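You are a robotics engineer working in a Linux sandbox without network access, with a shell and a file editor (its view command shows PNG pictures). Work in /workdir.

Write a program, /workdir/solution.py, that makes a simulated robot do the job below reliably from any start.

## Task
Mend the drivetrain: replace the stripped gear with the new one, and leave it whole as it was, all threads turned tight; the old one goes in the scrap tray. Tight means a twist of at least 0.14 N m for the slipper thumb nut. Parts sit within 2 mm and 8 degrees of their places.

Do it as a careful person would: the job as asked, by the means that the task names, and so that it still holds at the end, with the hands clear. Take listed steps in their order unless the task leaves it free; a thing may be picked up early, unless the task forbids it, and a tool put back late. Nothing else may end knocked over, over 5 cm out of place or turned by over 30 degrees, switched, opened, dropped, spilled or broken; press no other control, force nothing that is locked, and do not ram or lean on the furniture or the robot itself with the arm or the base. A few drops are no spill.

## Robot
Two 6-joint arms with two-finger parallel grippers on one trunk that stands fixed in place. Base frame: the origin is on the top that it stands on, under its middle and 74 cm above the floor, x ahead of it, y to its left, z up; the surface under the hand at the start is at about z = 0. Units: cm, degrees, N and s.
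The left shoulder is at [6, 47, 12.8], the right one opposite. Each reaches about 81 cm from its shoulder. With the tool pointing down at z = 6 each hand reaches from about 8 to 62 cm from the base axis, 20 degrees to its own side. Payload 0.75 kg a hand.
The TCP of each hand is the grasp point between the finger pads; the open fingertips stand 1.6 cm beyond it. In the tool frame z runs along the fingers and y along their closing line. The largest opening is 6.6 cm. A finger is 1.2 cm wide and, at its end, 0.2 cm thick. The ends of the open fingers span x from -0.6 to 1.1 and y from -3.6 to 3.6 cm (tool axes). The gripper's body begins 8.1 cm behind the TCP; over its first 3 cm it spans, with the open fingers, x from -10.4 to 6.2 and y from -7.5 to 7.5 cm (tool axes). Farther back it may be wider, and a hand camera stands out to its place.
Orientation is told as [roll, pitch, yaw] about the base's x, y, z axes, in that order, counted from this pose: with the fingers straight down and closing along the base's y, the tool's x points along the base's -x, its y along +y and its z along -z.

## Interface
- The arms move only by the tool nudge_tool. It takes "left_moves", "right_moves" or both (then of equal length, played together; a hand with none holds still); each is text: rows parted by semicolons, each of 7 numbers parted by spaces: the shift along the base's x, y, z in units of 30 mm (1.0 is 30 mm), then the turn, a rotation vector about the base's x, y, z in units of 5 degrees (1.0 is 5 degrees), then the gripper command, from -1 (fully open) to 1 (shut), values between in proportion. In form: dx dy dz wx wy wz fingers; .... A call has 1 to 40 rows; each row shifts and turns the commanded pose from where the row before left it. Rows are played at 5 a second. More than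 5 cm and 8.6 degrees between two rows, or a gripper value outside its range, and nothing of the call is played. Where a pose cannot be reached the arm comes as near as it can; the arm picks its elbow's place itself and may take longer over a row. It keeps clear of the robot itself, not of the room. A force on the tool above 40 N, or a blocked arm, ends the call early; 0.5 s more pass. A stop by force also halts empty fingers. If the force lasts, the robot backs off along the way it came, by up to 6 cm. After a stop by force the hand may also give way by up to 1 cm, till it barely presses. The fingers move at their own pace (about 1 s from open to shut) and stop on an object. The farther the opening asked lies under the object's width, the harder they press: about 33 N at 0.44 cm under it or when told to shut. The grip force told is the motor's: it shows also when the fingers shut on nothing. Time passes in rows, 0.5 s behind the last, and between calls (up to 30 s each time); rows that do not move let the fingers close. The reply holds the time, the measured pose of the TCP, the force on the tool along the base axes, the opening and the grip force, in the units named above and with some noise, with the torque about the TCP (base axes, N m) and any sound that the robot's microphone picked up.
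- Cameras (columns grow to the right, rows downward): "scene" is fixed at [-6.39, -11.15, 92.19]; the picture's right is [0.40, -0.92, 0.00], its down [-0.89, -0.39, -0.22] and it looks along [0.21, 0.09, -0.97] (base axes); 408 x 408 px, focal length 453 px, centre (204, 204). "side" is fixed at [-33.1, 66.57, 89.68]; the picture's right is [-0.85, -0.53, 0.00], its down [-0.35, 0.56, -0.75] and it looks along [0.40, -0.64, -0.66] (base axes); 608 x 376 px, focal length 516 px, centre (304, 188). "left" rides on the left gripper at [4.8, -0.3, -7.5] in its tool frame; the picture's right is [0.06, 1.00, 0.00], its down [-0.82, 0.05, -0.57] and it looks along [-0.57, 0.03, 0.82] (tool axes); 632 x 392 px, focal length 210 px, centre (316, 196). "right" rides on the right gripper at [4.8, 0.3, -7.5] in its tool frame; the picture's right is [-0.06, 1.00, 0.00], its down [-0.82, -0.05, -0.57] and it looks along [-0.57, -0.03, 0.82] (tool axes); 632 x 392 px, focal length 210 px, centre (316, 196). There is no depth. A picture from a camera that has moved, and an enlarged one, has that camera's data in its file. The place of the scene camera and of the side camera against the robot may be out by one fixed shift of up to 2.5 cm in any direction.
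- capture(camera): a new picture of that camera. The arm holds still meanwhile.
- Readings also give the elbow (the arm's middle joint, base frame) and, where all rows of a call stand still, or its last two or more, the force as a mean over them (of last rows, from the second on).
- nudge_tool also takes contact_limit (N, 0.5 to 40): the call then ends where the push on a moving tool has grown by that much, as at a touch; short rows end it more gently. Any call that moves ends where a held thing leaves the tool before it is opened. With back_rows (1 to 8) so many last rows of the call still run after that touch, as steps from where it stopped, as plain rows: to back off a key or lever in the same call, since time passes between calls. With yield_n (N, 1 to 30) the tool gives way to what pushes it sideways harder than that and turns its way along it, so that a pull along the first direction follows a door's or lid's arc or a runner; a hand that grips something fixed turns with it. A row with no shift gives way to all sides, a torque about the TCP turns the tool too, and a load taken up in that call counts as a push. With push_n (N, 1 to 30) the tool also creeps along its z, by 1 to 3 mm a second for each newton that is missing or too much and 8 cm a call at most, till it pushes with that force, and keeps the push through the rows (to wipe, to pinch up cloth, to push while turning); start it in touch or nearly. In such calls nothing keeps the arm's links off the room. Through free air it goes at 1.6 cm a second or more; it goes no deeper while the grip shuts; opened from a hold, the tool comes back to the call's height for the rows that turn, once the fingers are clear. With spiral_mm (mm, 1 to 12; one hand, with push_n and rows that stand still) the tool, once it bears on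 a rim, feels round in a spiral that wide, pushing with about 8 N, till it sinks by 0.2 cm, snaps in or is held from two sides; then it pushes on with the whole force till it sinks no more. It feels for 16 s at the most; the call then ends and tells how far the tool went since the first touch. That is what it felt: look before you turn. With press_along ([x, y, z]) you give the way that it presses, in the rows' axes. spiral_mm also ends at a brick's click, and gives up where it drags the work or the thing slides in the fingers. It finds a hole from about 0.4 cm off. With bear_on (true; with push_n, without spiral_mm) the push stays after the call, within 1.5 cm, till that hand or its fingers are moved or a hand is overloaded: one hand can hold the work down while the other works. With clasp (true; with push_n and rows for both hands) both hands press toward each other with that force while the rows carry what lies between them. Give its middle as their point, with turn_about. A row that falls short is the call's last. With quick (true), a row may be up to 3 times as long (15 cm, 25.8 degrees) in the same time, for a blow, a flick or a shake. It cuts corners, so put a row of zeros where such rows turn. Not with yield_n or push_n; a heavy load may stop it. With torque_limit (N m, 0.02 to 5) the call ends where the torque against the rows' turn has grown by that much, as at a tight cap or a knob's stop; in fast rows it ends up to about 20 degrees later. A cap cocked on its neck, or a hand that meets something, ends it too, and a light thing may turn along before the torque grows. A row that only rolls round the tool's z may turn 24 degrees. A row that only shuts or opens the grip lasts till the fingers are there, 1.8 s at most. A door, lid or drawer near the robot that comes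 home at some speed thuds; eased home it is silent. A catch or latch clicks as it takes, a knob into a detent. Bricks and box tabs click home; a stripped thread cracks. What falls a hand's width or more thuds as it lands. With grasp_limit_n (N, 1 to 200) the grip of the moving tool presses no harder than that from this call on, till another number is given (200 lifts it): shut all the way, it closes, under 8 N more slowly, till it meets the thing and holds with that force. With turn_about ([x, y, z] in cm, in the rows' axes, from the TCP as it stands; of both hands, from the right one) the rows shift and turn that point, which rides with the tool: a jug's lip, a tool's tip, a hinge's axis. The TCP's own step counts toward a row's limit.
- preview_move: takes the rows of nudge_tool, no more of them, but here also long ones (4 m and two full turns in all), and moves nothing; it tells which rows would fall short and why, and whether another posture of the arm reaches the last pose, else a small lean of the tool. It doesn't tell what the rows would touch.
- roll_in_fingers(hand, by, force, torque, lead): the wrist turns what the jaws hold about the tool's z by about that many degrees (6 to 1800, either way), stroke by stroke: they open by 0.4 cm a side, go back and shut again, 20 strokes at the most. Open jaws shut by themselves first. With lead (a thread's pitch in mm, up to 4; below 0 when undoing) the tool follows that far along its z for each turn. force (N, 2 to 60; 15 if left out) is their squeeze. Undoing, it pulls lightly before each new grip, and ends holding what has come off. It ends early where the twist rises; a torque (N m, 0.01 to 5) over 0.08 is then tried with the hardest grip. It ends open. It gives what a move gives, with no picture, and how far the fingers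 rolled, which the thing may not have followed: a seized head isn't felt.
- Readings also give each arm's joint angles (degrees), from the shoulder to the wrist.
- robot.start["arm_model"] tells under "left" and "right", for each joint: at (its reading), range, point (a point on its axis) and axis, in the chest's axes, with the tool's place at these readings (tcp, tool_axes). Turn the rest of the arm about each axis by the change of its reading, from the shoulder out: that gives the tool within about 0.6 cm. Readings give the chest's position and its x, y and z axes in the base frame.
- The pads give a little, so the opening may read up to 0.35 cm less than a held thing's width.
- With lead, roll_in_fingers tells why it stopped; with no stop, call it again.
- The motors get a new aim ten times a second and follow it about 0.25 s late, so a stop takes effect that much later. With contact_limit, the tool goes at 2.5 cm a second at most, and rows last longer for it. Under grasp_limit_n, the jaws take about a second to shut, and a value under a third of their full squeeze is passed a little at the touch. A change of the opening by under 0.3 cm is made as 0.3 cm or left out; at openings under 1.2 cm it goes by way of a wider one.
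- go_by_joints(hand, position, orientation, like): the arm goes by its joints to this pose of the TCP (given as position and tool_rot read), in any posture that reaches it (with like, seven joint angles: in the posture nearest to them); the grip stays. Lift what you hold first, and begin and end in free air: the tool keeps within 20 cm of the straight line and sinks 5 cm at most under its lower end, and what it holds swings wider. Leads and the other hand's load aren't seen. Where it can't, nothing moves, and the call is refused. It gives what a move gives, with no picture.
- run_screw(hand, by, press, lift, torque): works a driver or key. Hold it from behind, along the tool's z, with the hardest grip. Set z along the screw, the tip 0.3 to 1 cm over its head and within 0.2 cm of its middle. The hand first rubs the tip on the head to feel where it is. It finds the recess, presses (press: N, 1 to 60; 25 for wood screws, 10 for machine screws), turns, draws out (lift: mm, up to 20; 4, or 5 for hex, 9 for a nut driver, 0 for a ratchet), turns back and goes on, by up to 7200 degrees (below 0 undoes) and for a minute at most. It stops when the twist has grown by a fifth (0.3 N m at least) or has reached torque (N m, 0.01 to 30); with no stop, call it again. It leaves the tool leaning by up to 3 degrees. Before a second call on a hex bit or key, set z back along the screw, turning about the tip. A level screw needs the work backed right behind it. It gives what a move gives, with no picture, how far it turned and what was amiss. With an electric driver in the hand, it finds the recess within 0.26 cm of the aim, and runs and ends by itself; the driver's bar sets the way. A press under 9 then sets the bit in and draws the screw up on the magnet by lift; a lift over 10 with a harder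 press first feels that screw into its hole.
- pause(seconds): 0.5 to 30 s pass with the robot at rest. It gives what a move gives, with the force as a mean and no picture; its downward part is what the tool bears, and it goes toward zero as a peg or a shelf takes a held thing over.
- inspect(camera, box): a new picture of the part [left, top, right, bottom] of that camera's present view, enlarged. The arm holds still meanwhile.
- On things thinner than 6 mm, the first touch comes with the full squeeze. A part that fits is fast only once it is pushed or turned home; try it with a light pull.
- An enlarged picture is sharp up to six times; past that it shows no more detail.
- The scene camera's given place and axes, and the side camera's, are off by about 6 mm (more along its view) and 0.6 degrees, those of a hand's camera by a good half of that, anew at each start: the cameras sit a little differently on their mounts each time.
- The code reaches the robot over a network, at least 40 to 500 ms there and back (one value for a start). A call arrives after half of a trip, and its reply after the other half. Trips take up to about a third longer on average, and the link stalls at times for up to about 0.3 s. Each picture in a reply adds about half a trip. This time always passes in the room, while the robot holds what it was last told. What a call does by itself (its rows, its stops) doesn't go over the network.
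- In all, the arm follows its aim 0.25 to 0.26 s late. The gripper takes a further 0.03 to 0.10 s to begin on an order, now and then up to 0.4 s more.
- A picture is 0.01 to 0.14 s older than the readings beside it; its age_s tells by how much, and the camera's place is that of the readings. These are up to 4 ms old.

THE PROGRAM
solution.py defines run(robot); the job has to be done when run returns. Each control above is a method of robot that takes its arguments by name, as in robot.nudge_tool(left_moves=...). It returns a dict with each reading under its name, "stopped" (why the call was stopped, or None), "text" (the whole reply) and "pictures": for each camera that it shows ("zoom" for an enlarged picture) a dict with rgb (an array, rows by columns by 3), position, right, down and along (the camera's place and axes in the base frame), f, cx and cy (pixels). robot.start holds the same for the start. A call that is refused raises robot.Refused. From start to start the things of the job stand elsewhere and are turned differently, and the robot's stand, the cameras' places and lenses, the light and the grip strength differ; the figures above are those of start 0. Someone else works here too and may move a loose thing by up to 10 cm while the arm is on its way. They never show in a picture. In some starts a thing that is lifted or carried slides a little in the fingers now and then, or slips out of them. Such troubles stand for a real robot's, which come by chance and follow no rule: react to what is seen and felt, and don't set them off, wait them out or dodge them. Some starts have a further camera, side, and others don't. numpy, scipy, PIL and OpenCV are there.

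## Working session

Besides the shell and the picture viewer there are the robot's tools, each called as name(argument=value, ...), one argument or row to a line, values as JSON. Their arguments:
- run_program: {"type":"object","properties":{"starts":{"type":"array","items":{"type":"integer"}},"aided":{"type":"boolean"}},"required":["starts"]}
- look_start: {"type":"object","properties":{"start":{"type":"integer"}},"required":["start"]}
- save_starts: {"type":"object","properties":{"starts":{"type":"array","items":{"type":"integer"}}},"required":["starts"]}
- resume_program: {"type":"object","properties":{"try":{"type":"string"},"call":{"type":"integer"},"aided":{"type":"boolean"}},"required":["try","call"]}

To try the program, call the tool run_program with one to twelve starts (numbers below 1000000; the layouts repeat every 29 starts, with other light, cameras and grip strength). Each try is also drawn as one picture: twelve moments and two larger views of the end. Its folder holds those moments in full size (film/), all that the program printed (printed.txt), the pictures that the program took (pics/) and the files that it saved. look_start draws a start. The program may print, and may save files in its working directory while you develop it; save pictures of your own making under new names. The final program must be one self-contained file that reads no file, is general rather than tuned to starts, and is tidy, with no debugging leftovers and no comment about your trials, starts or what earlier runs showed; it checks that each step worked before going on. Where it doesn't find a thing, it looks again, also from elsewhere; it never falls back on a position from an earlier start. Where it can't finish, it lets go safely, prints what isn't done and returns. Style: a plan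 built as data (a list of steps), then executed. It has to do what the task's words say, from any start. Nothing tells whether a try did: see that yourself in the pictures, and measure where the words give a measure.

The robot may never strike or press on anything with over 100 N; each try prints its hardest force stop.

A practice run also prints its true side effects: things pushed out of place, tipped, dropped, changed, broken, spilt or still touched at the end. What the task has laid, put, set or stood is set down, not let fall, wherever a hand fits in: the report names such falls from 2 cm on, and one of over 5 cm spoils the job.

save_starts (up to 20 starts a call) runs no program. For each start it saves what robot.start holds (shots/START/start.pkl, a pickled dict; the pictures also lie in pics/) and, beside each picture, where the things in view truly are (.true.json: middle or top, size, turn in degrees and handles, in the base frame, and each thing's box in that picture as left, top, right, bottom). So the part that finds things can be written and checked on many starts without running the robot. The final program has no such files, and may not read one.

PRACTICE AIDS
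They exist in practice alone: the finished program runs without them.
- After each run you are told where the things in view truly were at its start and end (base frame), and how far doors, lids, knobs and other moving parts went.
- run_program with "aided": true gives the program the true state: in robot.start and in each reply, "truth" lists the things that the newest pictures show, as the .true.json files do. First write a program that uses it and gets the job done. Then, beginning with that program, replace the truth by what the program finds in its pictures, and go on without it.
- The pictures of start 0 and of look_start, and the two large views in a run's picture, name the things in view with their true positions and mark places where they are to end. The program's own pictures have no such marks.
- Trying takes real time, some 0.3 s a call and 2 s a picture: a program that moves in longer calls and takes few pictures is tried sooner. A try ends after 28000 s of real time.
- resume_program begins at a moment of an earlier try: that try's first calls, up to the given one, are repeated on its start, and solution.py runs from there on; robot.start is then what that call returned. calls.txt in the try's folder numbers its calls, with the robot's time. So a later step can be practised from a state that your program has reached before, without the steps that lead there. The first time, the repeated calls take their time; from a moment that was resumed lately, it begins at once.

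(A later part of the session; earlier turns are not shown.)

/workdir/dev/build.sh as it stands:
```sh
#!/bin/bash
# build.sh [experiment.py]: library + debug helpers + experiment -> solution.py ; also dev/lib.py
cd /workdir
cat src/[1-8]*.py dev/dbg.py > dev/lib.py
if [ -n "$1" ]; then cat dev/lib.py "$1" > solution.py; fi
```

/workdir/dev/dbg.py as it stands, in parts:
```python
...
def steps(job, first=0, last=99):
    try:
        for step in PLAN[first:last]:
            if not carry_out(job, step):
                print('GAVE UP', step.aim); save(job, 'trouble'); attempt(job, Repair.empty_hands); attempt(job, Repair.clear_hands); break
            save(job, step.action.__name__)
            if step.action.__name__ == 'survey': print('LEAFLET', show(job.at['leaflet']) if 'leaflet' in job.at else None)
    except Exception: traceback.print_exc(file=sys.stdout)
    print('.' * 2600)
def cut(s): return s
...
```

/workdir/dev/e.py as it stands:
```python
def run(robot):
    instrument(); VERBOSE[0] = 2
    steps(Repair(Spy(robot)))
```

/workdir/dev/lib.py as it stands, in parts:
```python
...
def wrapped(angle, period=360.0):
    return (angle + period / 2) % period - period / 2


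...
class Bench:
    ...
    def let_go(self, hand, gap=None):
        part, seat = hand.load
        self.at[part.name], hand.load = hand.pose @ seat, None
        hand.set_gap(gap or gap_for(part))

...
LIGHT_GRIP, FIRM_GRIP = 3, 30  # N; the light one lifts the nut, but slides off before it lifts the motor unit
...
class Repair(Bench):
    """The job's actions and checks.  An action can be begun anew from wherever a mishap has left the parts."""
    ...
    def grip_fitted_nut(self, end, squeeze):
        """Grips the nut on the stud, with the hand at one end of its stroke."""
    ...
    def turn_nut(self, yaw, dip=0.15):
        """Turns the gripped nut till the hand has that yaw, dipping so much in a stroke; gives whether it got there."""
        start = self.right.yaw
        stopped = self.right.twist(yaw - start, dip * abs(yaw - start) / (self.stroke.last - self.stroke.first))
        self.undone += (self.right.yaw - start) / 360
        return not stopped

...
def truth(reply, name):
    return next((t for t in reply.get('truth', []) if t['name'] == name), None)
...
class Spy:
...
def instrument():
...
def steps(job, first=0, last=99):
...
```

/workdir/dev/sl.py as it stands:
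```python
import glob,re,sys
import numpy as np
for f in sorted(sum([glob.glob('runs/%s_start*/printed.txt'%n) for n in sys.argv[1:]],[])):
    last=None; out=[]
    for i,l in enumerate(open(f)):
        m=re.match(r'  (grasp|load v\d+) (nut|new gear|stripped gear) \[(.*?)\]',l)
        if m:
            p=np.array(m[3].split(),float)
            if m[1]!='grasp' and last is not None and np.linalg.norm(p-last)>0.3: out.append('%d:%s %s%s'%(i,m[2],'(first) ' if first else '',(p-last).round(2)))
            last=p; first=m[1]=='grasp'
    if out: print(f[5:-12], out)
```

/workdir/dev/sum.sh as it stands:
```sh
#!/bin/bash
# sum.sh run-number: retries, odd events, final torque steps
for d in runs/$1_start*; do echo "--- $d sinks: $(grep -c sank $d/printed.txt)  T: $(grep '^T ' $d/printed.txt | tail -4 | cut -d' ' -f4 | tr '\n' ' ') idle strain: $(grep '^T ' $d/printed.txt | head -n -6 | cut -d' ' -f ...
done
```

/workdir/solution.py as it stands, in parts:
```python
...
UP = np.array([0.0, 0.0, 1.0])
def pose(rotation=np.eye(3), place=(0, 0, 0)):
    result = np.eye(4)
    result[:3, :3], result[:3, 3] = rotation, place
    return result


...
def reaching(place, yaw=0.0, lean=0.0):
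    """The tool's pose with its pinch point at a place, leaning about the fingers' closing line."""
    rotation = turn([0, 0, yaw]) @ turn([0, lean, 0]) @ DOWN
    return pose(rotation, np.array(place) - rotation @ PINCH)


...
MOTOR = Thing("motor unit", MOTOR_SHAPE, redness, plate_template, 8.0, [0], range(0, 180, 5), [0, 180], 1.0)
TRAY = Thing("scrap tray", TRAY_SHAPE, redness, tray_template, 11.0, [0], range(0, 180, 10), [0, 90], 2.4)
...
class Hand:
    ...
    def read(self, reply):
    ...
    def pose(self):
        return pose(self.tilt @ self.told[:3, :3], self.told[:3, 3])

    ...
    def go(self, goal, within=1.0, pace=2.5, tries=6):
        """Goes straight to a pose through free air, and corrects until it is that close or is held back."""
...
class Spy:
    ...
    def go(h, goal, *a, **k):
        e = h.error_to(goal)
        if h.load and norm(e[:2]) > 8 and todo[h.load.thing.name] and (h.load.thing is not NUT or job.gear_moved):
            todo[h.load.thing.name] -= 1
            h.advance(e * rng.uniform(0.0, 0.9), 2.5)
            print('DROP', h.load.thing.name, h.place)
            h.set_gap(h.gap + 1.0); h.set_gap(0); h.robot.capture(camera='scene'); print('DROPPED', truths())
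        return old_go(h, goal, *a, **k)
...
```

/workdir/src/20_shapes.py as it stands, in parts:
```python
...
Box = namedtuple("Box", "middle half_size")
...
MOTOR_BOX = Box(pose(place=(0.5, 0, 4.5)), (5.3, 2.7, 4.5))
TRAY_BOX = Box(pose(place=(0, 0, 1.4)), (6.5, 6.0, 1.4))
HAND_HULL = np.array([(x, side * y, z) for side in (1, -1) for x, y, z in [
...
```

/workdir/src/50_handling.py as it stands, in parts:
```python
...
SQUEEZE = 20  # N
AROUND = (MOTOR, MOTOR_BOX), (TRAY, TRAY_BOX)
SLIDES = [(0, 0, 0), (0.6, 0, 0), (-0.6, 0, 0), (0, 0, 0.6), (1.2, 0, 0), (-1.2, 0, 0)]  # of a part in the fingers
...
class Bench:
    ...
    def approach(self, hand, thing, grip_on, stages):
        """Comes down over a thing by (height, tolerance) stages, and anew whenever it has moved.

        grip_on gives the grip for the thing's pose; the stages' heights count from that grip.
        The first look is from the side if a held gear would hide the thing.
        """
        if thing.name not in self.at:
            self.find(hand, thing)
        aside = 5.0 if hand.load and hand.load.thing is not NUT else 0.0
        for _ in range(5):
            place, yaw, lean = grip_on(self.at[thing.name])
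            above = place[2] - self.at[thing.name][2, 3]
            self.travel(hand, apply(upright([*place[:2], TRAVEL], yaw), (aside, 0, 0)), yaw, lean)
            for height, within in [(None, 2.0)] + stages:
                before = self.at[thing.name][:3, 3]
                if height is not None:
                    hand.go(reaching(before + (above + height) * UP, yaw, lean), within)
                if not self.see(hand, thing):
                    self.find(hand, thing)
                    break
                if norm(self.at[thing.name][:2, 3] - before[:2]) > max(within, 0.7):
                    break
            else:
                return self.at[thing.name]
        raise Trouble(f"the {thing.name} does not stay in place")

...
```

View /tmp/m.png

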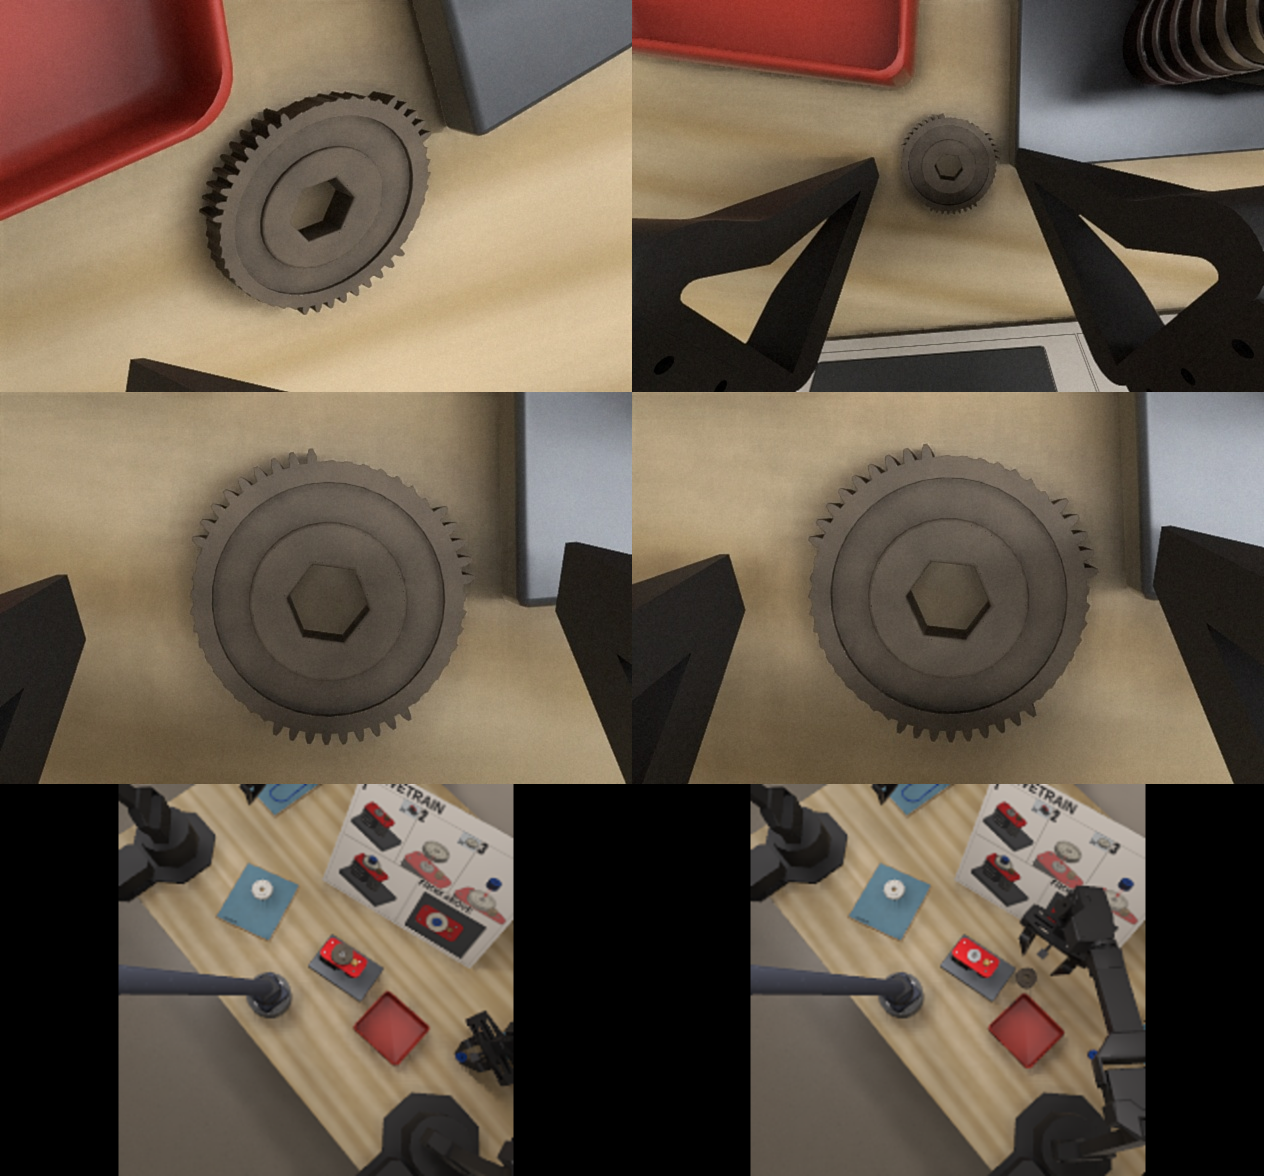

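```bash
cd /workdir; python3 - <<'E'
def sub(p,a,b):
    s=open(p).read(); assert s.count(a)==1,(p,a); open(p,'w').write(s.replace(a,b))
sub('src/20_shapes.py',"TRAY_BOX = ","BASE_BOX = Box(pose(place=(1.6, 0, 0.75)), (7.5, 5.0, 0.75))\nTRAY_BOX = ")
sub('src/50_handling.py',"AROUND = (MOTOR, MOTOR_BOX), (TRAY, TRAY_BOX)","AROUND = (MOTOR, MOTOR_BOX), (MOTOR, BASE_BOX), (TRAY, TRAY_BOX)")
sub('src/50_handling.py',"hand.go(reaching(before + (above + height) * UP, yaw, lean), within)","hand.go(reaching(before + (above + height) * UP, yaw, lean), within, 0.75)")
E
sed -i "s/print('.' \* 2600)/print('.' * 2600)/" dev/dbg.py; dev/build.sh dev/e.py; python3 -c "exec(open('solution.py').read())"
```

```text
(no output)
```

run_program(
  starts=[2001,2002,2003,2004,2005,2006,2007,2008,2009,2010,2011,2012],
)

```text
start 2001: the program ran to its end; ended at 736 s after 503 calls; force stops 0; side effects: none; picture: runs/039_start2001/film.png
truly, at the start (base frame, cm): motor unit middle [19.8, -2.2, 4.5], turned -69.0 degrees; new gear middle [18.2, 19.0, 1.9], turned -96.0 degrees; slipper thumb nut middle [19.3, -0.7, 9.2], turned -69.0 degrees; stripped gear middle [19.3, -0.7, 8.0], turned -69.0 degrees; scrap top [16.3, -24.1, 0.4], turned -67.0 degrees; leaflet middle [43.0, 0.1, 13.3], turned -78.0 degrees; scrap tray middle [16.3, -24.1, 1.4], turned -67.0 degrees; spares board middle [15.7, 19.2, 1.0], turned -96.0 degrees; orange phase lead middle [40.3, -45.9, 1.0]; blue phase lead middle [40.4, 41.7, 1.0]; orange bullet plug middle [49.5, -43.7, 1.3], turned -90.0 degrees; second lead board middle [42.8, -45.9, 0.4], turned -90.0 degrees; blue bullet plug middle [49.5, 43.9, 1.3], turned -90.0 degrees; orange bullet plug middle [49.5, -48.1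, 1.3], turned -90.0 degrees; first lead board middle [42.8, 46.2, 0.4], turned -90.0 degrees
truly, at the end (base frame, cm): motor unit middle [19.8, -2.3, 4.5], turned -69.0 degrees; new gear middle [19.3, -0.8, 8.0], turned -69.0 degrees; slipper thumb nut middle [19.3, -0.8, 9.2], turned -10.0 degrees; stripped gear middle [15.9, -24.4, 0.9], turned -53.0 degrees; scrap top [16.3, -24.8, 0.4], turned -67.0 degrees; scrap tray middle [16.3, -24.8, 1.4], turned -67.0 degrees; spares board middle [15.7, 19.3, 1.0], turned -96.0 degrees; blue phase lead middle [40.4, 41.7, 1.0]; orange phase lead middle [40.3, -45.9, 1.0]; second lead board middle [42.8, -45.9, 0.4], turned -90.0 degrees; first lead board middle [42.8, 46.2, 0.4], turned -90.0 degrees; yellow phase lead middle [40.3, 50.7, 1.0]; blue bullet plug middle [49.5, 39.5, 1.3], turned -90.0 degrees; orange bullet plug middle [49.5, -43.7, 1.3], turned -90.0 degrees; blue bullet plug middle [49.5, 43.9, 1.3], turned -90.0 degrees; orange bullet plug middle [49.5, -48.1, 1.3], turned -90.0 degrees
............................................................................................................................................................................................................................................................................................................................................................................................................................................................................................................................................................................................................................................................................................................................................................................................................................................................................................................................................................................................................................................................................................................................................................................................................................................................................................................................................................................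.......................................................................................................................................................................................................................................................................................................................................................................................................................................................................................................................................................................................................................................................................................................................................................................................................................................................................................................................................................................................................................................................................................................................................................................................................................

start 2002: the program ran to its end; ended at 981 s after 551 calls; force stops 0; side effects: none; picture: runs/039_start2002/film.png
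truly, at the start (base frame, cm): motor unit middle [18.5, -1.9, 4.5], turned -108.0 degrees; new gear middle [16.5, 20.3, 1.9], turned -94.0 degrees; slipper thumb nut middle [19.0, -0.4, 9.2], turned -108.0 degrees; stripped gear middle [19.0, -0.4, 8.0], turned -108.0 degrees; scrap top [12.5, -26.3, 0.4], turned -102.0 degrees; leaflet middle [39.6, -1.0, 13.3], turned -92.0 degrees; scrap tray middle [12.5, -26.3, 1.4], turned -102.0 degrees; spares board middle [14.0, 20.5, 1.0], turned -94.0 degrees; orange phase lead middle [40.4, -45.9, 1.0]; blue phase lead middle [40.4, 41.7, 1.0]; second lead board middle [42.8, -45.9, 0.4], turned -90.0 degrees; blue bullet plug middle [49.5, 39.5, 1.3], turned -90.0 degrees; orange bullet plug middle [49.6, -43.7, 1.3], turned -90.0 degrees; orange bullet plug middle [49.6, -48.1, 1.3], turned -90.0 degrees; blue bullet plug middle [49.5, 43.9, 1.3], turned -90.0 degrees; first lead board middle [42.8, 46.2, 0.4], turned -90.0 degrees
truly, at the end (base frame, cm): motor unit middle [18.5, -1.9, 4.5], turned -109.0 degrees; new gear middle [19.0, -0.4, 8.0], turned -49.0 degrees; slipper thumb nut middle [19.0, -0.4, 9.2], turned -101.0 degrees; stripped gear middle [12.2, -26.4, 0.9], turned -134.0 degrees; scrap top [12.4, -26.2, 0.4], turned -102.0 degrees; scrap tray middle [12.4, -26.2, 1.4], turned -102.0 degrees; spares board middle [14.0, 20.5, 1.0], turned -94.0 degrees; blue phase lead middle [40.4, 41.7, 1.0]; orange phase lead middle [40.4, -45.9, 1.0]; first lead board middle [42.8, 46.2, 0.4], turned -90.0 degrees; second lead board middle [42.8, -45.9, 0.4], turned -90.0 degrees; blue bullet plug middle [49.5, 39.5, 1.3], turned -90.0 degrees; blue bullet plug middle [49.5, 43.9, 1.3], turned -90.0 degrees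; orange bullet plug middle [49.6, -43.7, 1.3], turned -90.0 degrees; leaflet middle [39.6, -1.0, 13.3], turned -92.0 degrees; orange bullet plug middle [49.6, -48.1, 1.3], turned -90.0 degrees
..............................................................................................................................................................................................................................................................................................................................................................................................................................................................................................................................................................................................................................................................................................................................................................................................................................................................................................................................................................................................................................................................................................................................................................................................................................................................................................................................................................................................................................................................................................................................................................................................................................................................................................................................................................................................................................................................................................................................................................................................................................................................................................................................................................................................................................................................................................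.....................................................................................................................................................................................................................................................................................................

start 2003: the program ran to its end; ended at 899 s after 636 calls; force stops 0; side effects: none; picture: runs/039_start2003/film.png
truly, at the start (base frame, cm): motor unit middle [19.9, 1.7, 4.5], turned -101.0 degrees; new gear middle [18.0, 20.8, 1.9], turned -91.0 degrees; slipper thumb nut middle [20.2, 3.2, 9.2], turned -101.0 degrees; stripped gear middle [20.2, 3.2, 8.0], turned -101.0 degrees; scrap top [14.2, -23.8, 0.4], turned -94.0 degrees; leaflet middle [43.1, 0.9, 13.3], turned -88.0 degrees; spares board middle [15.5, 20.8, 1.0], turned -91.0 degrees; scrap tray middle [14.2, -23.8, 1.4], turned -94.0 degrees; blue phase lead middle [40.4, 41.7, 1.0]; blue bullet plug middle [49.5, 39.5, 1.3], turned -90.0 degrees; first lead board middle [42.8, 46.2, 0.4], turned -90.0 degrees; blue bullet plug middle [49.5, 43.9, 1.3], turned -90.0 degrees; orange phase lead middle [40.3, -45.9, 1.0]; orange bullet plug middle [49.5, -43.7, 1.3], turned -90.0 degrees; second lead board middle [42.8, -45.9, 0.4], turned -90.0 degrees; yellow phase lead middle [40.3, 50.7, 1.0]
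truly, at the end (base frame, cm): motor unit middle [19.9, 1.7, 4.5], turned -101.0 degrees; new gear middle [20.3, 3.2, 8.0], turned -41.0 degrees; slipper thumb nut middle [20.2, 3.2, 9.2], turned -55.0 degrees; stripped gear middle [13.6, -24.4, 0.9], turned -57.0 degrees; scrap top [13.8, -24.6, 0.4], turned -94.0 degrees; scrap tray middle [13.8, -24.6, 1.4], turned -94.0 degrees; spares board middle [15.4, 20.8, 1.0], turned -91.0 degrees; blue phase lead middle [40.4, 41.7, 1.0]; orange phase lead middle [40.3, -45.9, 1.0]; second lead board middle [42.8, -45.9, 0.4], turned -90.0 degrees; first lead board middle [42.8, 46.2, 0.4], turned -90.0 degrees; yellow phase lead middle [40.3, 50.7, 1.0]; blue bullet plug middle [49.5, 39.5, 1.3], turned -90.0 degrees; orange bullet plug middle [49.5, -43.7, 1.3], turned -90.0 degrees; blue bullet plug middle [49.5, 43.9, 1.3], turned -90.0 degrees; orange bullet plug middle [49.5, -48.1, 1.3], turned -90.0 degrees
............................................................................................................................................................................................................................................................................................................................................................................................................................................................................................................................................................................................................................................................................................................................................................................................................................................................................................................................................................................................................................................................................................................................................................................................................................................................................................................................................................................................................................................................................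.......................................................................................................................................................................................................................................................................................................................................................................................................................................................................................................................................................................................................................................................................................................................................................................................................................................................................................................................................................................................................................................................................................................................

start 2004: the program ran to its end; ended at 818 s after 551 calls; force stops 0; side effects: none; picture: runs/039_start2004/film.png
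truly, at the start (base frame, cm): motor unit middle [17.2, -2.5, 4.5], turned -79.0 degrees; new gear middle [16.2, 20.3, 1.9], turned -88.0 degrees; slipper thumb nut middle [16.9, -0.9, 9.2], turned -79.0 degrees; stripped gear middle [16.9, -0.9, 8.0], turned -79.0 degrees; scrap top [13.2, -26.2, 0.4], turned -81.0 degrees; leaflet middle [39.9, -0.4, 13.3], turned -80.0 degrees; spares board middle [13.7, 20.2, 1.0], turned -88.0 degrees; scrap tray middle [13.2, -26.2, 1.4], turned -81.0 degrees; blue phase lead middle [40.4, 41.7, 1.0]; blue bullet plug middle [49.5, 43.9, 1.3], turned -90.0 degrees; first lead board middle [42.8, 46.2, 0.4], turned -90.0 degrees; orange phase lead middle [40.4, -45.9, 1.0]; second lead board middle [42.8, -45.9, 0.4], turned -90.0 degrees; orange bullet plug middle [49.6, -43.7, 1.3], turned -90.0 degrees; yellow phase lead middle [40.3, 50.7, 1.0]; yellow bullet plug middle [49.5, 48.5, 1.3], turned -90.0 degrees
truly, at the end (base frame, cm): motor unit middle [17.2, -2.4, 4.5], turned -79.0 degrees; new gear middle [16.9, -0.8, 8.0], turned -79.0 degrees; slipper thumb nut middle [16.9, -0.9, 9.2], turned -9.0 degrees; stripped gear middle [12.8, -26.4, 0.9], turned -20.0 degrees; scrap top [13.1, -25.9, 0.4], turned -80.0 degrees; scrap tray middle [13.1, -25.9, 1.4], turned -80.0 degrees; spares board middle [13.6, 20.3, 1.0], turned -88.0 degrees; blue phase lead middle [40.4, 41.7, 1.0]; orange phase lead middle [40.4, -45.9, 1.0]; first lead board middle [42.8, 46.2, 0.4], turned -90.0 degrees; yellow phase lead middle [40.3, 50.7, 1.0]; second lead board middle [42.8, -45.9, 0.4], turned -90.0 degrees; blue bullet plug middle [49.5, 39.5, 1.3], turned -90.0 degrees; blue bullet plug middle [49.5, 43.9, 1.3], turned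 -90.0 degrees; orange bullet plug middle [49.6, -43.7, 1.3], turned -90.0 degrees; orange bullet plug middle [49.6, -48.1, 1.3], turned -90.0 degrees
.........................................................................................................................................................................................................................................................................................................................................................................................................................................................................................................................................................................................................................................................................................................................................................................................................................................................................................................................................................................................................................................................................................................................................................................................................................................................................................................................................................................................................................................................................................................................................................................................................................................................................................................................................................................................................................................................................................................................................................................................................................................................................................................................................................................................................................................................................................................................................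..........................................................................................................................................................................................................................................................

start 2005: the program ran to its end; ended at 961 s after 537 calls; force stops 0; side effects: none; picture: runs/039_start2005/film.png
truly, at the start (base frame, cm): motor unit middle [15.7, -6.6, 4.5], turned -103.0 degrees; new gear middle [18.0, 17.6, 1.9], turned -87.0 degrees; slipper thumb nut middle [16.1, -5.1, 9.2], turned -103.0 degrees; stripped gear middle [16.1, -5.1, 8.0], turned -103.0 degrees; scrap top [12.4, -25.8, 0.4], turned -95.0 degrees; leaflet middle [43.1, -0.6, 13.3], turned -106.0 degrees; spares board middle [15.5, 17.4, 1.0], turned -87.0 degrees; scrap tray middle [12.4, -25.8, 1.4], turned -95.0 degrees; orange phase lead middle [40.4, -45.9, 1.0]; second lead board middle [42.8, -45.9, 0.4], turned -90.0 degrees; orange bullet plug middle [49.6, -43.7, 1.3], turned -90.0 degrees
truly, at the end (base frame, cm): motor unit middle [15.7, -6.7, 4.5], turned -104.0 degrees; new gear middle [16.1, -5.2, 8.0], turned -104.0 degrees; slipper thumb nut middle [16.1, -5.2, 9.2], turned -40.0 degrees; stripped gear middle [12.3, -25.6, 0.9], turned -62.0 degrees; scrap top [12.4, -25.8, 0.4], turned -95.0 degrees; scrap tray middle [12.4, -25.8, 1.4], turned -95.0 degrees; spares board middle [15.3, 17.6, 1.0], turned -87.0 degrees; blue phase lead middle [40.4, 41.7, 1.0]; orange phase lead middle [40.4, -45.9, 1.0]; first lead board middle [42.8, 46.2, 0.4], turned -90.0 degrees; yellow phase lead middle [40.3, 50.7, 1.0]; second lead board middle [42.8, -45.9, 0.4], turned -90.0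 degrees; blue bullet plug middle [49.5, 39.5, 1.3], turned -90.0 degrees; blue bullet plug middle [49.5, 43.9, 1.3], turned -90.0 degrees; orange bullet plug middle [49.6, -43.7, 1.3], turned -90.0 degrees; yellow bullet plug middle [49.5, 48.5, 1.3], turned -90.0 degrees
..............................................................................................................................................................................................................................................................................................................................................................................................................................................................................................................................................................................................................................................................................................................................................................................................................................................................................................................................................................................................................................................................................................................................................................................................................................................................................................................................................................................................................................................................................................................................................................................................................................................................................................................................................................................................................................................................................................................................................................................................................................................................................................................................................................................................................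.....................................................................................................................................................................................................................................................................................................................................................................................

start 2006: the program ran to its end; ended at 809 s after 517 calls; force stops 0; side effects: none; picture: runs/039_start2006/film.png
truly, at the start (base frame, cm): motor unit middle [15.3, -6.5, 4.5], turned -83.0 degrees; new gear middle [10.5, 14.8, 1.9], turned -92.0 degrees; slipper thumb nut middle [15.1, -4.9, 9.2], turned -83.0 degrees; stripped gear middle [15.1, -4.9, 8.0], turned -83.0 degrees; scrap top [12.7, -26.9, 0.4], turned -105.0 degrees; yellow bullet plug middle [44.5, 47.9, 1.3], turned -90.0 degrees; yellow phase lead middle [35.3, 45.7, 1.0]; yellow bullet plug middle [44.5, 43.5, 1.3], turned -90.0 degrees; first lead board middle [37.8, 41.2, 0.4], turned -90.0 degrees; blue bullet plug middle [44.5, 38.9, 1.3], turned -90.0 degrees; blue phase lead middle [35.4, 36.7, 1.0]; blue bullet plug middle [44.5, 34.5, 1.3], turned -90.0 degrees; orange phase lead middle [35.4, -50.9, 1.0]; orange bullet plug middle [44.6, -48.7, 1.3], turned -90.0 degrees; second lead board middle [37.8, -50.9, 0.4], turned -90.0 degrees; orange bullet plug middle [44.6, -53.1, 1.3], turned -90.0 degrees
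truly, at the end (base frame, cm): motor unit middle [15.3, -6.6, 4.5], turned -83.0 degrees; new gear middle [15.1, -5.0, 8.0], turned -82.0 degrees; slipper thumb nut middle [15.1, -5.0, 9.2], turned -8.0 degrees; stripped gear middle [11.4, -26.8, 0.9], turned -33.0 degrees; scrap top [12.3, -27.3, 0.4], turned -105.0 degrees; scrap tray middle [12.3, -27.3, 1.4], turned -105.0 degrees; blue phase lead middle [35.4, 36.7, 1.0]; yellow phase lead middle [35.3, 45.7, 1.0]; first lead board middle [37.8, 41.2, 0.4], turned -90.0 degrees; spares board middle [8.0, 14.9, 1.0], turned -92.0 degrees; blue bullet plug middle [44.5, 34.5, 1.3], turned -90.0 degrees; orange phase lead middle [35.4, -50.9, 1.0]; blue bullet plug middle [44.5, 38.9, 1.3], turned -90.0 degrees; yellow bullet plug middle [44.5, 43.5, 1.3], turned -90.0 degrees; second lead board middle [37.8, -50.9, 0.4], turned -90.0 degrees; leaflet middle [36.0, -3.9, 13.3], turned -94.0 degrees
......................................................................................................................................................................................................................................................................................................................................................................................................................................................................................................................................................................................................................................................................................................................................................................................................................................................................................................................................................................................................................................................................................................................................................................................................................................................................................................................................................................................................................................................................................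.............................................................................................................................................................................................................................................................................................................................................................................................................................................................................................................................................................................................................................................................................................................................................................................................................................................................................................................................................................................................................................................................................................................

start 2007: the program ran to its end; ended at 874 s after 517 calls; force stops 0; side effects: none; picture: runs/039_start2007/film.png
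truly, at the start (base frame, cm): motor unit middle [18.7, -5.1, 4.5], turned -66.0 degrees; new gear middle [16.2, 14.0, 1.9], turned -99.0 degrees; slipper thumb nut middle [18.0, -3.7, 9.2], turned -66.0 degrees; stripped gear middle [18.0, -3.7, 8.0], turned -66.0 degrees; scrap top [17.5, -24.9, 0.4], turned -80.0 degrees; leaflet middle [40.2, -9.1, 13.3], turned -83.0 degrees; spares board middle [13.8, 14.3, 1.0], turned -99.0 degrees; scrap tray middle [17.5, -24.9, 1.4], turned -80.0 degrees; blue phase lead middle [40.4, 36.7, 1.0]; blue bullet plug middle [49.5, 34.5, 1.3], turned -90.0 degrees; orange phase lead middle [40.4, -50.9, 1.0]; second lead board middle [42.8, -50.9, 0.4], turned -90.0 degrees; orange bullet plug middle [49.6, -48.7, 1.3], turned -90.0 degrees; blue bullet plug middle [49.5, 38.9, 1.3], turned -90.0 degrees; first lead board middle [42.8, 41.2, 0.4], turned -90.0 degrees; orange bullet plug middle [49.6, -53.1, 1.3], turned -90.0 degrees
truly, at the end (base frame, cm): motor unit middle [18.7, -5.2, 4.5], turned -66.0 degrees; new gear middle [18.0, -3.7, 8.0], turned -66.0 degrees; slipper thumb nut middle [18.0, -3.7, 9.2], turned 22.0 degrees; stripped gear middle [16.8, -25.2, 0.9], turned -18.0 degrees; scrap top [17.3, -25.4, 0.4], turned -79.0 degrees; scrap tray middle [17.3, -25.4, 1.4], turned -79.0 degrees; blue phase lead middle [40.4, 36.7, 1.0]; spares board middle [13.7, 14.4, 1.0], turned -98.0 degrees; first lead board middle [42.8, 41.2, 0.4], turned -90.0 degrees; leaflet middle [40.2, -9.1, 13.3], turned -83.0 degrees; orange phase lead middle [40.4, -50.9, 1.0]; blue bullet plug middle [49.5, 34.5, 1.3], turned -90.0 degrees; second lead board middle [42.8, -50.9, 0.4], turned -90.0 degrees; orange bullet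 plug middle [49.6, -48.7, 1.3], turned -90.0 degrees; orange bullet plug middle [49.6, -53.1, 1.3], turned -90.0 degrees
......................................................................................................................................................................................................................................................................................................................................................................................................................................................................................................................................................................................................................................................................................................................................................................................................................................................................................................................................................................................................................................................................................................................................................................................................................................................................................................................................................................................................................................................................................................................................................................................................................................................................................................................................................................................................................................................................................................................................................................................................................................................................................................................................................................................................................................................................................................................................................................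.............................................................................................................................................................................................................................

start 2008: the program ran to its end; ended at 744 s after 527 calls; force stops 0; side effects: none; picture: runs/039_start2008/film.png
truly, at the start (base frame, cm): motor unit middle [16.7, -7.6, 4.5], turned -91.0 degrees; new gear middle [10.1, 15.6, 1.9], turned -102.0 degrees; slipper thumb nut middle [16.7, -6.0, 9.2], turned -91.0 degrees; stripped gear middle [16.7, -6.0, 8.0], turned -91.0 degrees; scrap top [10.5, -28.1, 0.4], turned -81.0 degrees; yellow bullet plug middle [44.5, 47.9, 1.3], turned -90.0 degrees; yellow bullet plug middle [44.5, 43.5, 1.3], turned -90.0 degrees; yellow phase lead middle [35.3, 45.7, 1.0]; first lead board middle [37.8, 41.2, 0.4], turned -90.0 degrees; blue bullet plug middle [44.5, 38.9, 1.3], turned -90.0 degrees; blue phase lead middle [35.4, 36.7, 1.0]; blue bullet plug middle [44.5, 34.5, 1.3], turned -90.0 degrees; leaflet middle [38.7, -5.5, 13.3], turned -86.0 degrees; scrap tray middle [10.5, -28.1, 1.4], turned -81.0 degrees; orange phase lead middle [35.3, -50.9, 1.0]; second lead board middle [37.8, -50.9, 0.4], turned -90.0 degrees
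truly, at the end (base frame, cm): motor unit middle [16.7, -7.7, 4.5], turned -91.0 degrees; new gear middle [16.7, -6.1, 8.0], turned -92.0 degrees; slipper thumb nut middle [16.8, -6.1, 9.2], turned -10.0 degrees; stripped gear middle [9.4, -28.6, 0.9], turned -4.0 degrees; scrap top [10.4, -28.5, 0.4], turned -81.0 degrees; scrap tray middle [10.4, -28.5, 1.4], turned -81.0 degrees; blue phase lead middle [35.4, 36.7, 1.0]; yellow phase lead middle [35.3, 45.7, 1.0]; first lead board middle [37.8, 41.2, 0.4], turned -90.0 degrees; spares board middle [7.7, 16.2, 1.0], turned -102.0 degrees; blue bullet plug middle [44.5, 34.5, 1.3], turned -90.0 degrees; blue bullet plug middle [44.5, 38.9, 1.3], turned -90.0 degrees; orange phase lead middle [35.3, -50.9, 1.0]; yellow bullet plug middle [44.5, 43.5, 1.3], turned -90.0 degrees; leaflet middle [38.7, -5.5, 13.3], turned -86.0 degrees; second lead board middle [37.8, -50.9, 0.4], turned -90.0 degrees
........................................................................................................................................................................................................................................................................................................................................................................................................................................................................................................................................................................................................................................................................................................................................................................................................................................................................................................................................................................................................................................................................................................................................................................................................................................................................................................................................................................................................................................................................................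...........................................................................................................................................................................................................................................................................................................................................................................................................................................................................................................................................................................................................................................................................................................................................................................................................................................................................................................................................................................................................................................................................................................

start 2009: the program ran to its end; ended at 879 s after 620 calls; force stops 0; side effects: none; picture: runs/039_start2009/film.png
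truly, at the start (base frame, cm): motor unit middle [16.2, 0.4, 4.5], turned -59.0 degrees; new gear middle [16.6, 19.4, 1.9], turned -85.0 degrees; slipper thumb nut middle [15.3, 1.7, 9.2], turned -59.0 degrees; stripped gear middle [15.3, 1.7, 8.0], turned -59.0 degrees; scrap top [17.6, -25.2, 0.4], turned -102.0 degrees; leaflet middle [42.5, -0.2, 13.3], turned -80.0 degrees; scrap tray middle [17.6, -25.2, 1.4], turned -102.0 degrees; spares board middle [14.1, 19.2, 1.0], turned -85.0 degrees; orange phase lead middle [40.4, -45.9, 1.0]; second lead board middle [42.8, -45.9, 0.4], turned -90.0 degrees; orange bullet plug middle [49.6, -43.7, 1.3], turned -90.0 degrees; blue phase lead middle [40.4, 41.7, 1.0]; orange bullet plug middle [49.6, -48.1, 1.3], turned -90.0 degrees
truly, at the end (base frame, cm): motor unit middle [16.2, 0.4, 4.5], turned -59.0 degrees; new gear middle [15.3, 1.8, 8.0], turned -59.0 degrees; slipper thumb nut middle [15.3, 1.8, 9.2], turned 21.0 degrees; stripped gear middle [16.8, -24.9, 0.9], turned -35.0 degrees; scrap top [17.6, -25.1, 0.4], turned -102.0 degrees; scrap tray middle [17.6, -25.1, 1.4], turned -102.0 degrees; spares board middle [14.1, 19.3, 1.0], turned -85.0 degrees; blue phase lead middle [40.4, 41.7, 1.0]; orange phase lead middle [40.4, -45.9, 1.0]; first lead board middle [42.8, 46.2, 0.4], turned -90.0 degrees; second lead board middle [42.8, -45.9, 0.4], turned -90.0 degrees; orange bullet plug middle [49.6, -43.7, 1.3], turned -90.0 degrees; orange bullet plug middle [49.6, -48.1, 1.3], turned -90.0 degrees; leaflet middle [42.5, -0.2, 13.3], turned -80.0 degrees
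................................................................................................................................................................................................................................................................................................................................................................................................................................................................................................................................................................................................................................................................................................................................................................................................................................................................................................................................................................................................................................................................................................................................................................................................................................................................................................................................................................................................................................................................................................................................................................................................................................................................................................................................................................................................................................................................................................................................................................................................................................................................................................................................................................................................................................................................................................................................................................................................................................................................................................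...................................................................................................

start 2010: the program ran to its end; ended at 761 s after 525 calls; force stops 0; side effects: none; picture: runs/039_start2010/film.png
truly, at the start (base frame, cm): motor unit middle [19.6, -8.1, 4.5], turned -119.0 degrees; new gear middle [18.0, 16.2, 1.9], turned -82.0 degrees; slipper thumb nut middle [20.4, -6.6, 9.2], turned -119.0 degrees; stripped gear middle [20.4, -6.6, 8.0], turned -119.0 degrees; scrap top [12.7, -27.0, 0.4], turned -111.0 degrees; leaflet middle [42.1, -4.7, 13.3], turned -81.0 degrees; spares board middle [15.5, 15.9, 1.0], turned -82.0 degrees; orange phase lead middle [40.4, -50.9, 1.0]; second lead board middle [42.8, -50.9, 0.4], turned -90.0 degrees; orange bullet plug middle [49.6, -48.7, 1.3], turned -90.0 degrees; scrap tray middle [12.7, -27.0, 1.4], turned -111.0 degrees; blue phase lead middle [40.4, 36.7, 1.0]; blue bullet plug middle [49.5, 34.5, 1.3], turned -90.0 degrees; blue bullet plug middle [49.5, 38.9, 1.3], turned -90.0 degrees; first lead board middle [42.8, 41.2, 0.4], turned -90.0 degrees
truly, at the end (base frame, cm): motor unit middle [19.7, -8.2, 4.5], turned -119.0 degrees; new gear middle [20.5, -6.7, 8.0], turned -59.0 degrees; slipper thumb nut middle [20.4, -6.8, 9.2], turned -70.0 degrees; stripped gear middle [11.2, -26.8, 0.9], turned -167.0 degrees; scrap top [12.6, -27.3, 0.4], turned -111.0 degrees; scrap tray middle [12.6, -27.3, 1.4], turned -111.0 degrees; blue phase lead middle [40.4, 36.7, 1.0]; spares board middle [15.5, 16.0, 1.0], turned -81.0 degrees; yellow phase lead middle [40.3, 45.7, 1.0]; first lead board middle [42.8, 41.2, 0.4], turned -90.0 degrees; orange phase lead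 middle [40.4, -50.9, 1.0]; blue bullet plug middle [49.5, 34.5, 1.3], turned -90.0 degrees; blue bullet plug middle [49.5, 38.9, 1.3], turned -90.0 degrees; second lead board middle [42.8, -50.9, 0.4], turned -90.0 degrees; yellow bullet plug middle [49.5, 43.5, 1.3], turned -90.0 degrees; leaflet middle [42.1, -4.7, 13.3], turned -81.0 degrees
....................................................................................................................................................................................................................................................................................................................................................................................................................................................................................................................................................................................................................................................................................................................................................................................................................................................................................................................................................................................................................................................................................................................................................................................................................................................................................................................................................................................................................................................................................................................................................................................................................................................................................................................................................................................................................................................................................................................................................................................................................................................................................................................................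...............................................................................................................................................................................................................................................................................................................................................................................................................................................................

start 2011: the program ran to its end; ended at 777 s after 593 calls; force stops 0; side effects: none; picture: runs/039_start2011/film.png
truly, at the start (base frame, cm): motor unit middle [15.2, -5.7, 4.5], turned -114.0 degrees; new gear middle [18.1, 22.2, 1.9], turned -94.0 degrees; slipper thumb nut middle [15.9, -4.3, 9.2], turned -114.0 degrees; stripped gear middle [15.9, -4.3, 8.0], turned -114.0 degrees; scrap top [14.2, -25.8, 0.4], turned -104.0 degrees; leaflet middle [41.8, 1.6, 13.3], turned -73.0 degrees; orange phase lead middle [40.3, -45.9, 1.0]; spares board middle [15.6, 22.4, 1.0], turned -94.0 degrees; second lead board middle [42.8, -45.9, 0.4], turned -90.0 degrees; orange bullet plug middle [49.5, -43.7, 1.3], turned -90.0 degrees; orange bullet plug middle [49.5, -48.1, 1.3], turned -90.0 degrees; scrap tray middle [14.2, -25.8, 1.4], turned -104.0 degrees; blue phase lead middle [40.4, 41.7, 1.0]; blue bullet plug middle [49.5, 39.5, 1.3], turned -90.0 degrees; blue bullet plug middle [49.5, 43.9, 1.3], turned -90.0 degrees; first lead board middle [42.8, 46.2, 0.4], turned -90.0 degrees
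truly, at the end (base frame, cm): motor unit middle [15.2, -5.7, 4.5], turned -114.0 degrees; new gear middle [15.9, -4.2, 8.0], turned -113.0 degrees; slipper thumb nut middle [15.9, -4.3, 9.2], turned -53.0 degrees; stripped gear middle [13.5, -26.1, 0.9], turned -173.0 degrees; scrap top [14.1, -26.3, 0.4], turned -104.0 degrees; scrap tray middle [14.1, -26.3, 1.4], turned -104.0 degrees; spares board middle [15.4, 22.6, 1.0], turned -94.0 degrees; blue phase lead middle [40.4, 41.7, 1.0]; orange phase lead middle [40.3, -45.9, 1.0]; first lead board middle [42.8, 46.2, 0.4], turned -90.0 degrees; yellow phase lead middle [40.3, 50.7, 1.0]; second lead board middle [42.8, -45.9, 0.4], turned -90.0 degrees; blue bullet plug middle [49.5, 39.5, 1.3], turned -90.0 degrees; blue bullet plug middle [49.5, 43.9, 1.3], turned -90.0 degrees; orange bullet plug middle [49.5, -43.7, 1.3], turned -90.0 degrees; yellow bullet plug middle [49.5, 48.5, 1.3], turned -90.0 degrees
......................................................................................................................................................................................................................................................................................................................................................................................................................................................................................................................................................................................................................................................................................................................................................................................................................................................................................................................................................................................................................................................................................................................................................................................................................................................................................................................................................................................................................................................................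.............................................................................................................................................................................................................................................................................................................................................................................................................................................................................................................................................................................................................................................................................................................................................................................................................................................................................................................................................................................................................................................................................................................................

start 2012: the program ran to its end; ended at 779 s after 540 calls; force stops 0; side effects: none; picture: runs/039_start2012/film.png
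truly, at the start (base frame, cm): motor unit middle [15.3, -3.8, 4.5], turned -105.0 degrees; new gear middle [12.2, 19.0, 1.9], turned -121.0 degrees; slipper thumb nut middle [15.7, -2.3, 9.2], turned -105.0 degrees; stripped gear middle [15.7, -2.3, 8.0], turned -105.0 degrees; scrap top [8.9, -21.9, 0.4], turned -90.0 degrees; leaflet middle [39.6, 0.9, 13.3], turned -94.0 degrees; scrap tray middle [8.9, -21.9, 1.4], turned -90.0 degrees; spares board middle [10.1, 20.3, 1.0], turned -121.0 degrees; orange phase lead middle [35.4, -45.9, 1.0]; orange bullet plug middle [44.6, -43.7, 1.3], turned -90.0 degrees; second lead board middle [37.8, -45.9, 0.4], turned -90.0 degrees; blue bullet plug middle [44.5, 39.5, 1.3], turned -90.0 degrees; blue phase lead middle [35.4, 41.7, 1.0]; orange bullet plug middle [44.6, -48.1, 1.3], turned -90.0 degrees; blue bullet plug middle [44.5, 43.9, 1.3], turned -90.0 degrees; first lead board middle [37.8, 46.2, 0.4], turned -90.0 degrees
truly, at the end (base frame, cm): motor unit middle [15.3, -3.8, 4.5], turned -105.0 degrees; new gear middle [15.7, -2.3, 8.0], turned -106.0 degrees; slipper thumb nut middle [15.7, -2.3, 9.2], turned -60.0 degrees; stripped gear middle [8.2, -21.6, 0.9], turned -62.0 degrees; scrap top [8.9, -21.6, 0.4], turned -90.0 degrees; blue phase lead middle [35.4, 41.7, 1.0]; spares board middle [10.0, 20.4, 1.0], turned -121.0 degrees; scrap tray middle [8.9, -21.6, 1.4], turned -90.0 degrees; orange phase lead middle [35.4, -45.9, 1.0]; first lead board middle [37.8, 46.2, 0.4], turned -90.0 degrees; second lead board middle [37.8, -45.9, 0.4], turned -90.0 degrees; yellow phase lead middle [35.3, 50.7, 1.0]; blue bullet plug middle [44.5, 39.5, 1.3], turned -90.0 degrees; orange bullet plug middle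 [44.6, -43.7, 1.3], turned -90.0 degrees; orange bullet plug middle [44.6, -48.1, 1.3], turned -90.0 degrees; leaflet middle [39.6, 0.9, 13.3], turned -94.0 degrees
..........................................................................................................................................................................................................................................................................................................................................................................................................................................................................................................................................................................................................................................................................................................................................................................................................................................................................................................................................................................................................................................................................................................................................................................................................................................................................................................................................................................................................................................................................................................................................................................................................................................................................................................................................................................................................................................................................................................................................................................................................................................................................................................................................................................................................................................................................................................................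.........................................................................................................................................................................................................................................................................
```

```bash
cd /workdir; dev/sum.sh 039; python3 dev/sl.py 039; cp -r src /tmp/src_good_039; mkdir -p keep; cp -r src keep/src_039
```

```text
--- runs/039_start2001 sinks: 4  T: 0.09 0.17 0.26 0.27  idle strain: 0.00 nut z: 8.479 away: FFFTF fails: 0
--- runs/039_start2002 sinks: 4  T: 0.09 0.14 0.24 0.29  idle strain: 0.00 nut z: 8.494 away: FFTF fails: 0
--- runs/039_start2003 sinks: 5  T: 0.10 0.19 0.22 0.35  idle strain: 0.00 nut z: 8.537 away: FFFFTF fails: 8
--- runs/039_start2004 sinks: 4  T: 0.12 0.12 0.19 0.30  idle strain: 0.00 nut z: 8.472 away: FFFFFTF fails: 1
--- runs/039_start2005 sinks: 4  T: -0.03 0.17 0.30 0.47  idle strain: 0.02 nut z: 8.472 away: FFFTF fails: 1
--- runs/039_start2006 sinks: 4  T: 0.06 0.11 0.24 0.39  idle strain: 0.00 nut z: 8.465 away: FFFTF fails: 1
--- runs/039_start2007 sinks: 4  T: 0.16 0.19 0.20 0.28  idle strain: 0.01 nut z: 8.494 away: FFFTF fails: 4
--- runs/039_start2008 sinks: 4  T: 0.08 0.12 0.22 0.30  idle strain: 0.02 nut z: 8.542 away: FFFTF fails: 2
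--- runs/039_start2009 sinks: 4  T: 0.13 -0.01 0.20 0.43  idle strain: 0.00 nut z: 8.537 away: FFFFTF fails: 0
  !! c383 None None ["right hand out of reach, approached as far as the arm can: row 11 (row 11: the arm would meet the robot's body; short by 0.0 cm and 5.0 degrees)"]
--- runs/039_start2010 sinks: 5  T: 0.09 0.13 0.21 0.30  idle strain: 0.02 nut z: 8.542 away: FFFTF fails: 3
--- runs/039_start2011 sinks: 9  T: 0.12 0.04 0.10 0.35  idle strain: 0.01 nut z: 8.485 away: FFFTF fails: 4
--- runs/039_start2012 sinks: 4  T: 0.14 0.15 0.24 0.34  idle strain: 0.01 nut z: 8.551 away: FFFTF fails: 0
039_start2002 ['211:stripped gear [-0.05 -0.02 -0.54]']
039_start2006 ['181:nut (first) [-0.44  0.02 -0.06]', '189:nut [-0.06 -0.02 -0.57]', '283:new gear [-0.02 -0.03 -0.3 ]', '311:nut [ 0.02 -0.01 -0.39]']
039_start2008 ['161:nut (first) [-0.39 -0.05  0.07]']
039_start2012 ['184:nut (first) [-0.54 -0.14  0.03]']
```

```bash
cd /workdir; cat > dev/e3.py <<'E'
def undo_test(job, tag):
    rows = []
    for k in range(3):
        job.grip_fitted_nut('first', FIRM_GRIP); row = []
        for yaw in np.arange(job.stroke.first + 4, min(job.stroke.last, job.stroke.first + 72), 4):
            job.turn_nut(yaw); t = truth(LAST, 'slipper thumb nut')
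            row.append((job.right.reply['right_moment'][2], t['yaw'] if t else 0))
        job.let_go(job.right); rows.append(np.array(row))
    n = min(map(len, rows))
    print('UNDO', tag, 'excess', (rows[0][:n, 0] - (rows[1][:n, 0] + rows[2][:n, 0]) / 2).round(2), '\nUNDO   yaw', wrapped(rows[0][:, 1] - rows[0][0, 1]).astype(int))
def run(robot):
    instrument(); VERBOSE[0] = 2
    job = Repair(Spy(robot))
    steps(job, 0, 2); undo_test(job, 'as found'); steps(job, 2, 9); job.undone = 0; undo_test(job, 'as left'); print('.' * 2600)
E
dev/build.sh dev/e3.py
```

```text
(no output)
```

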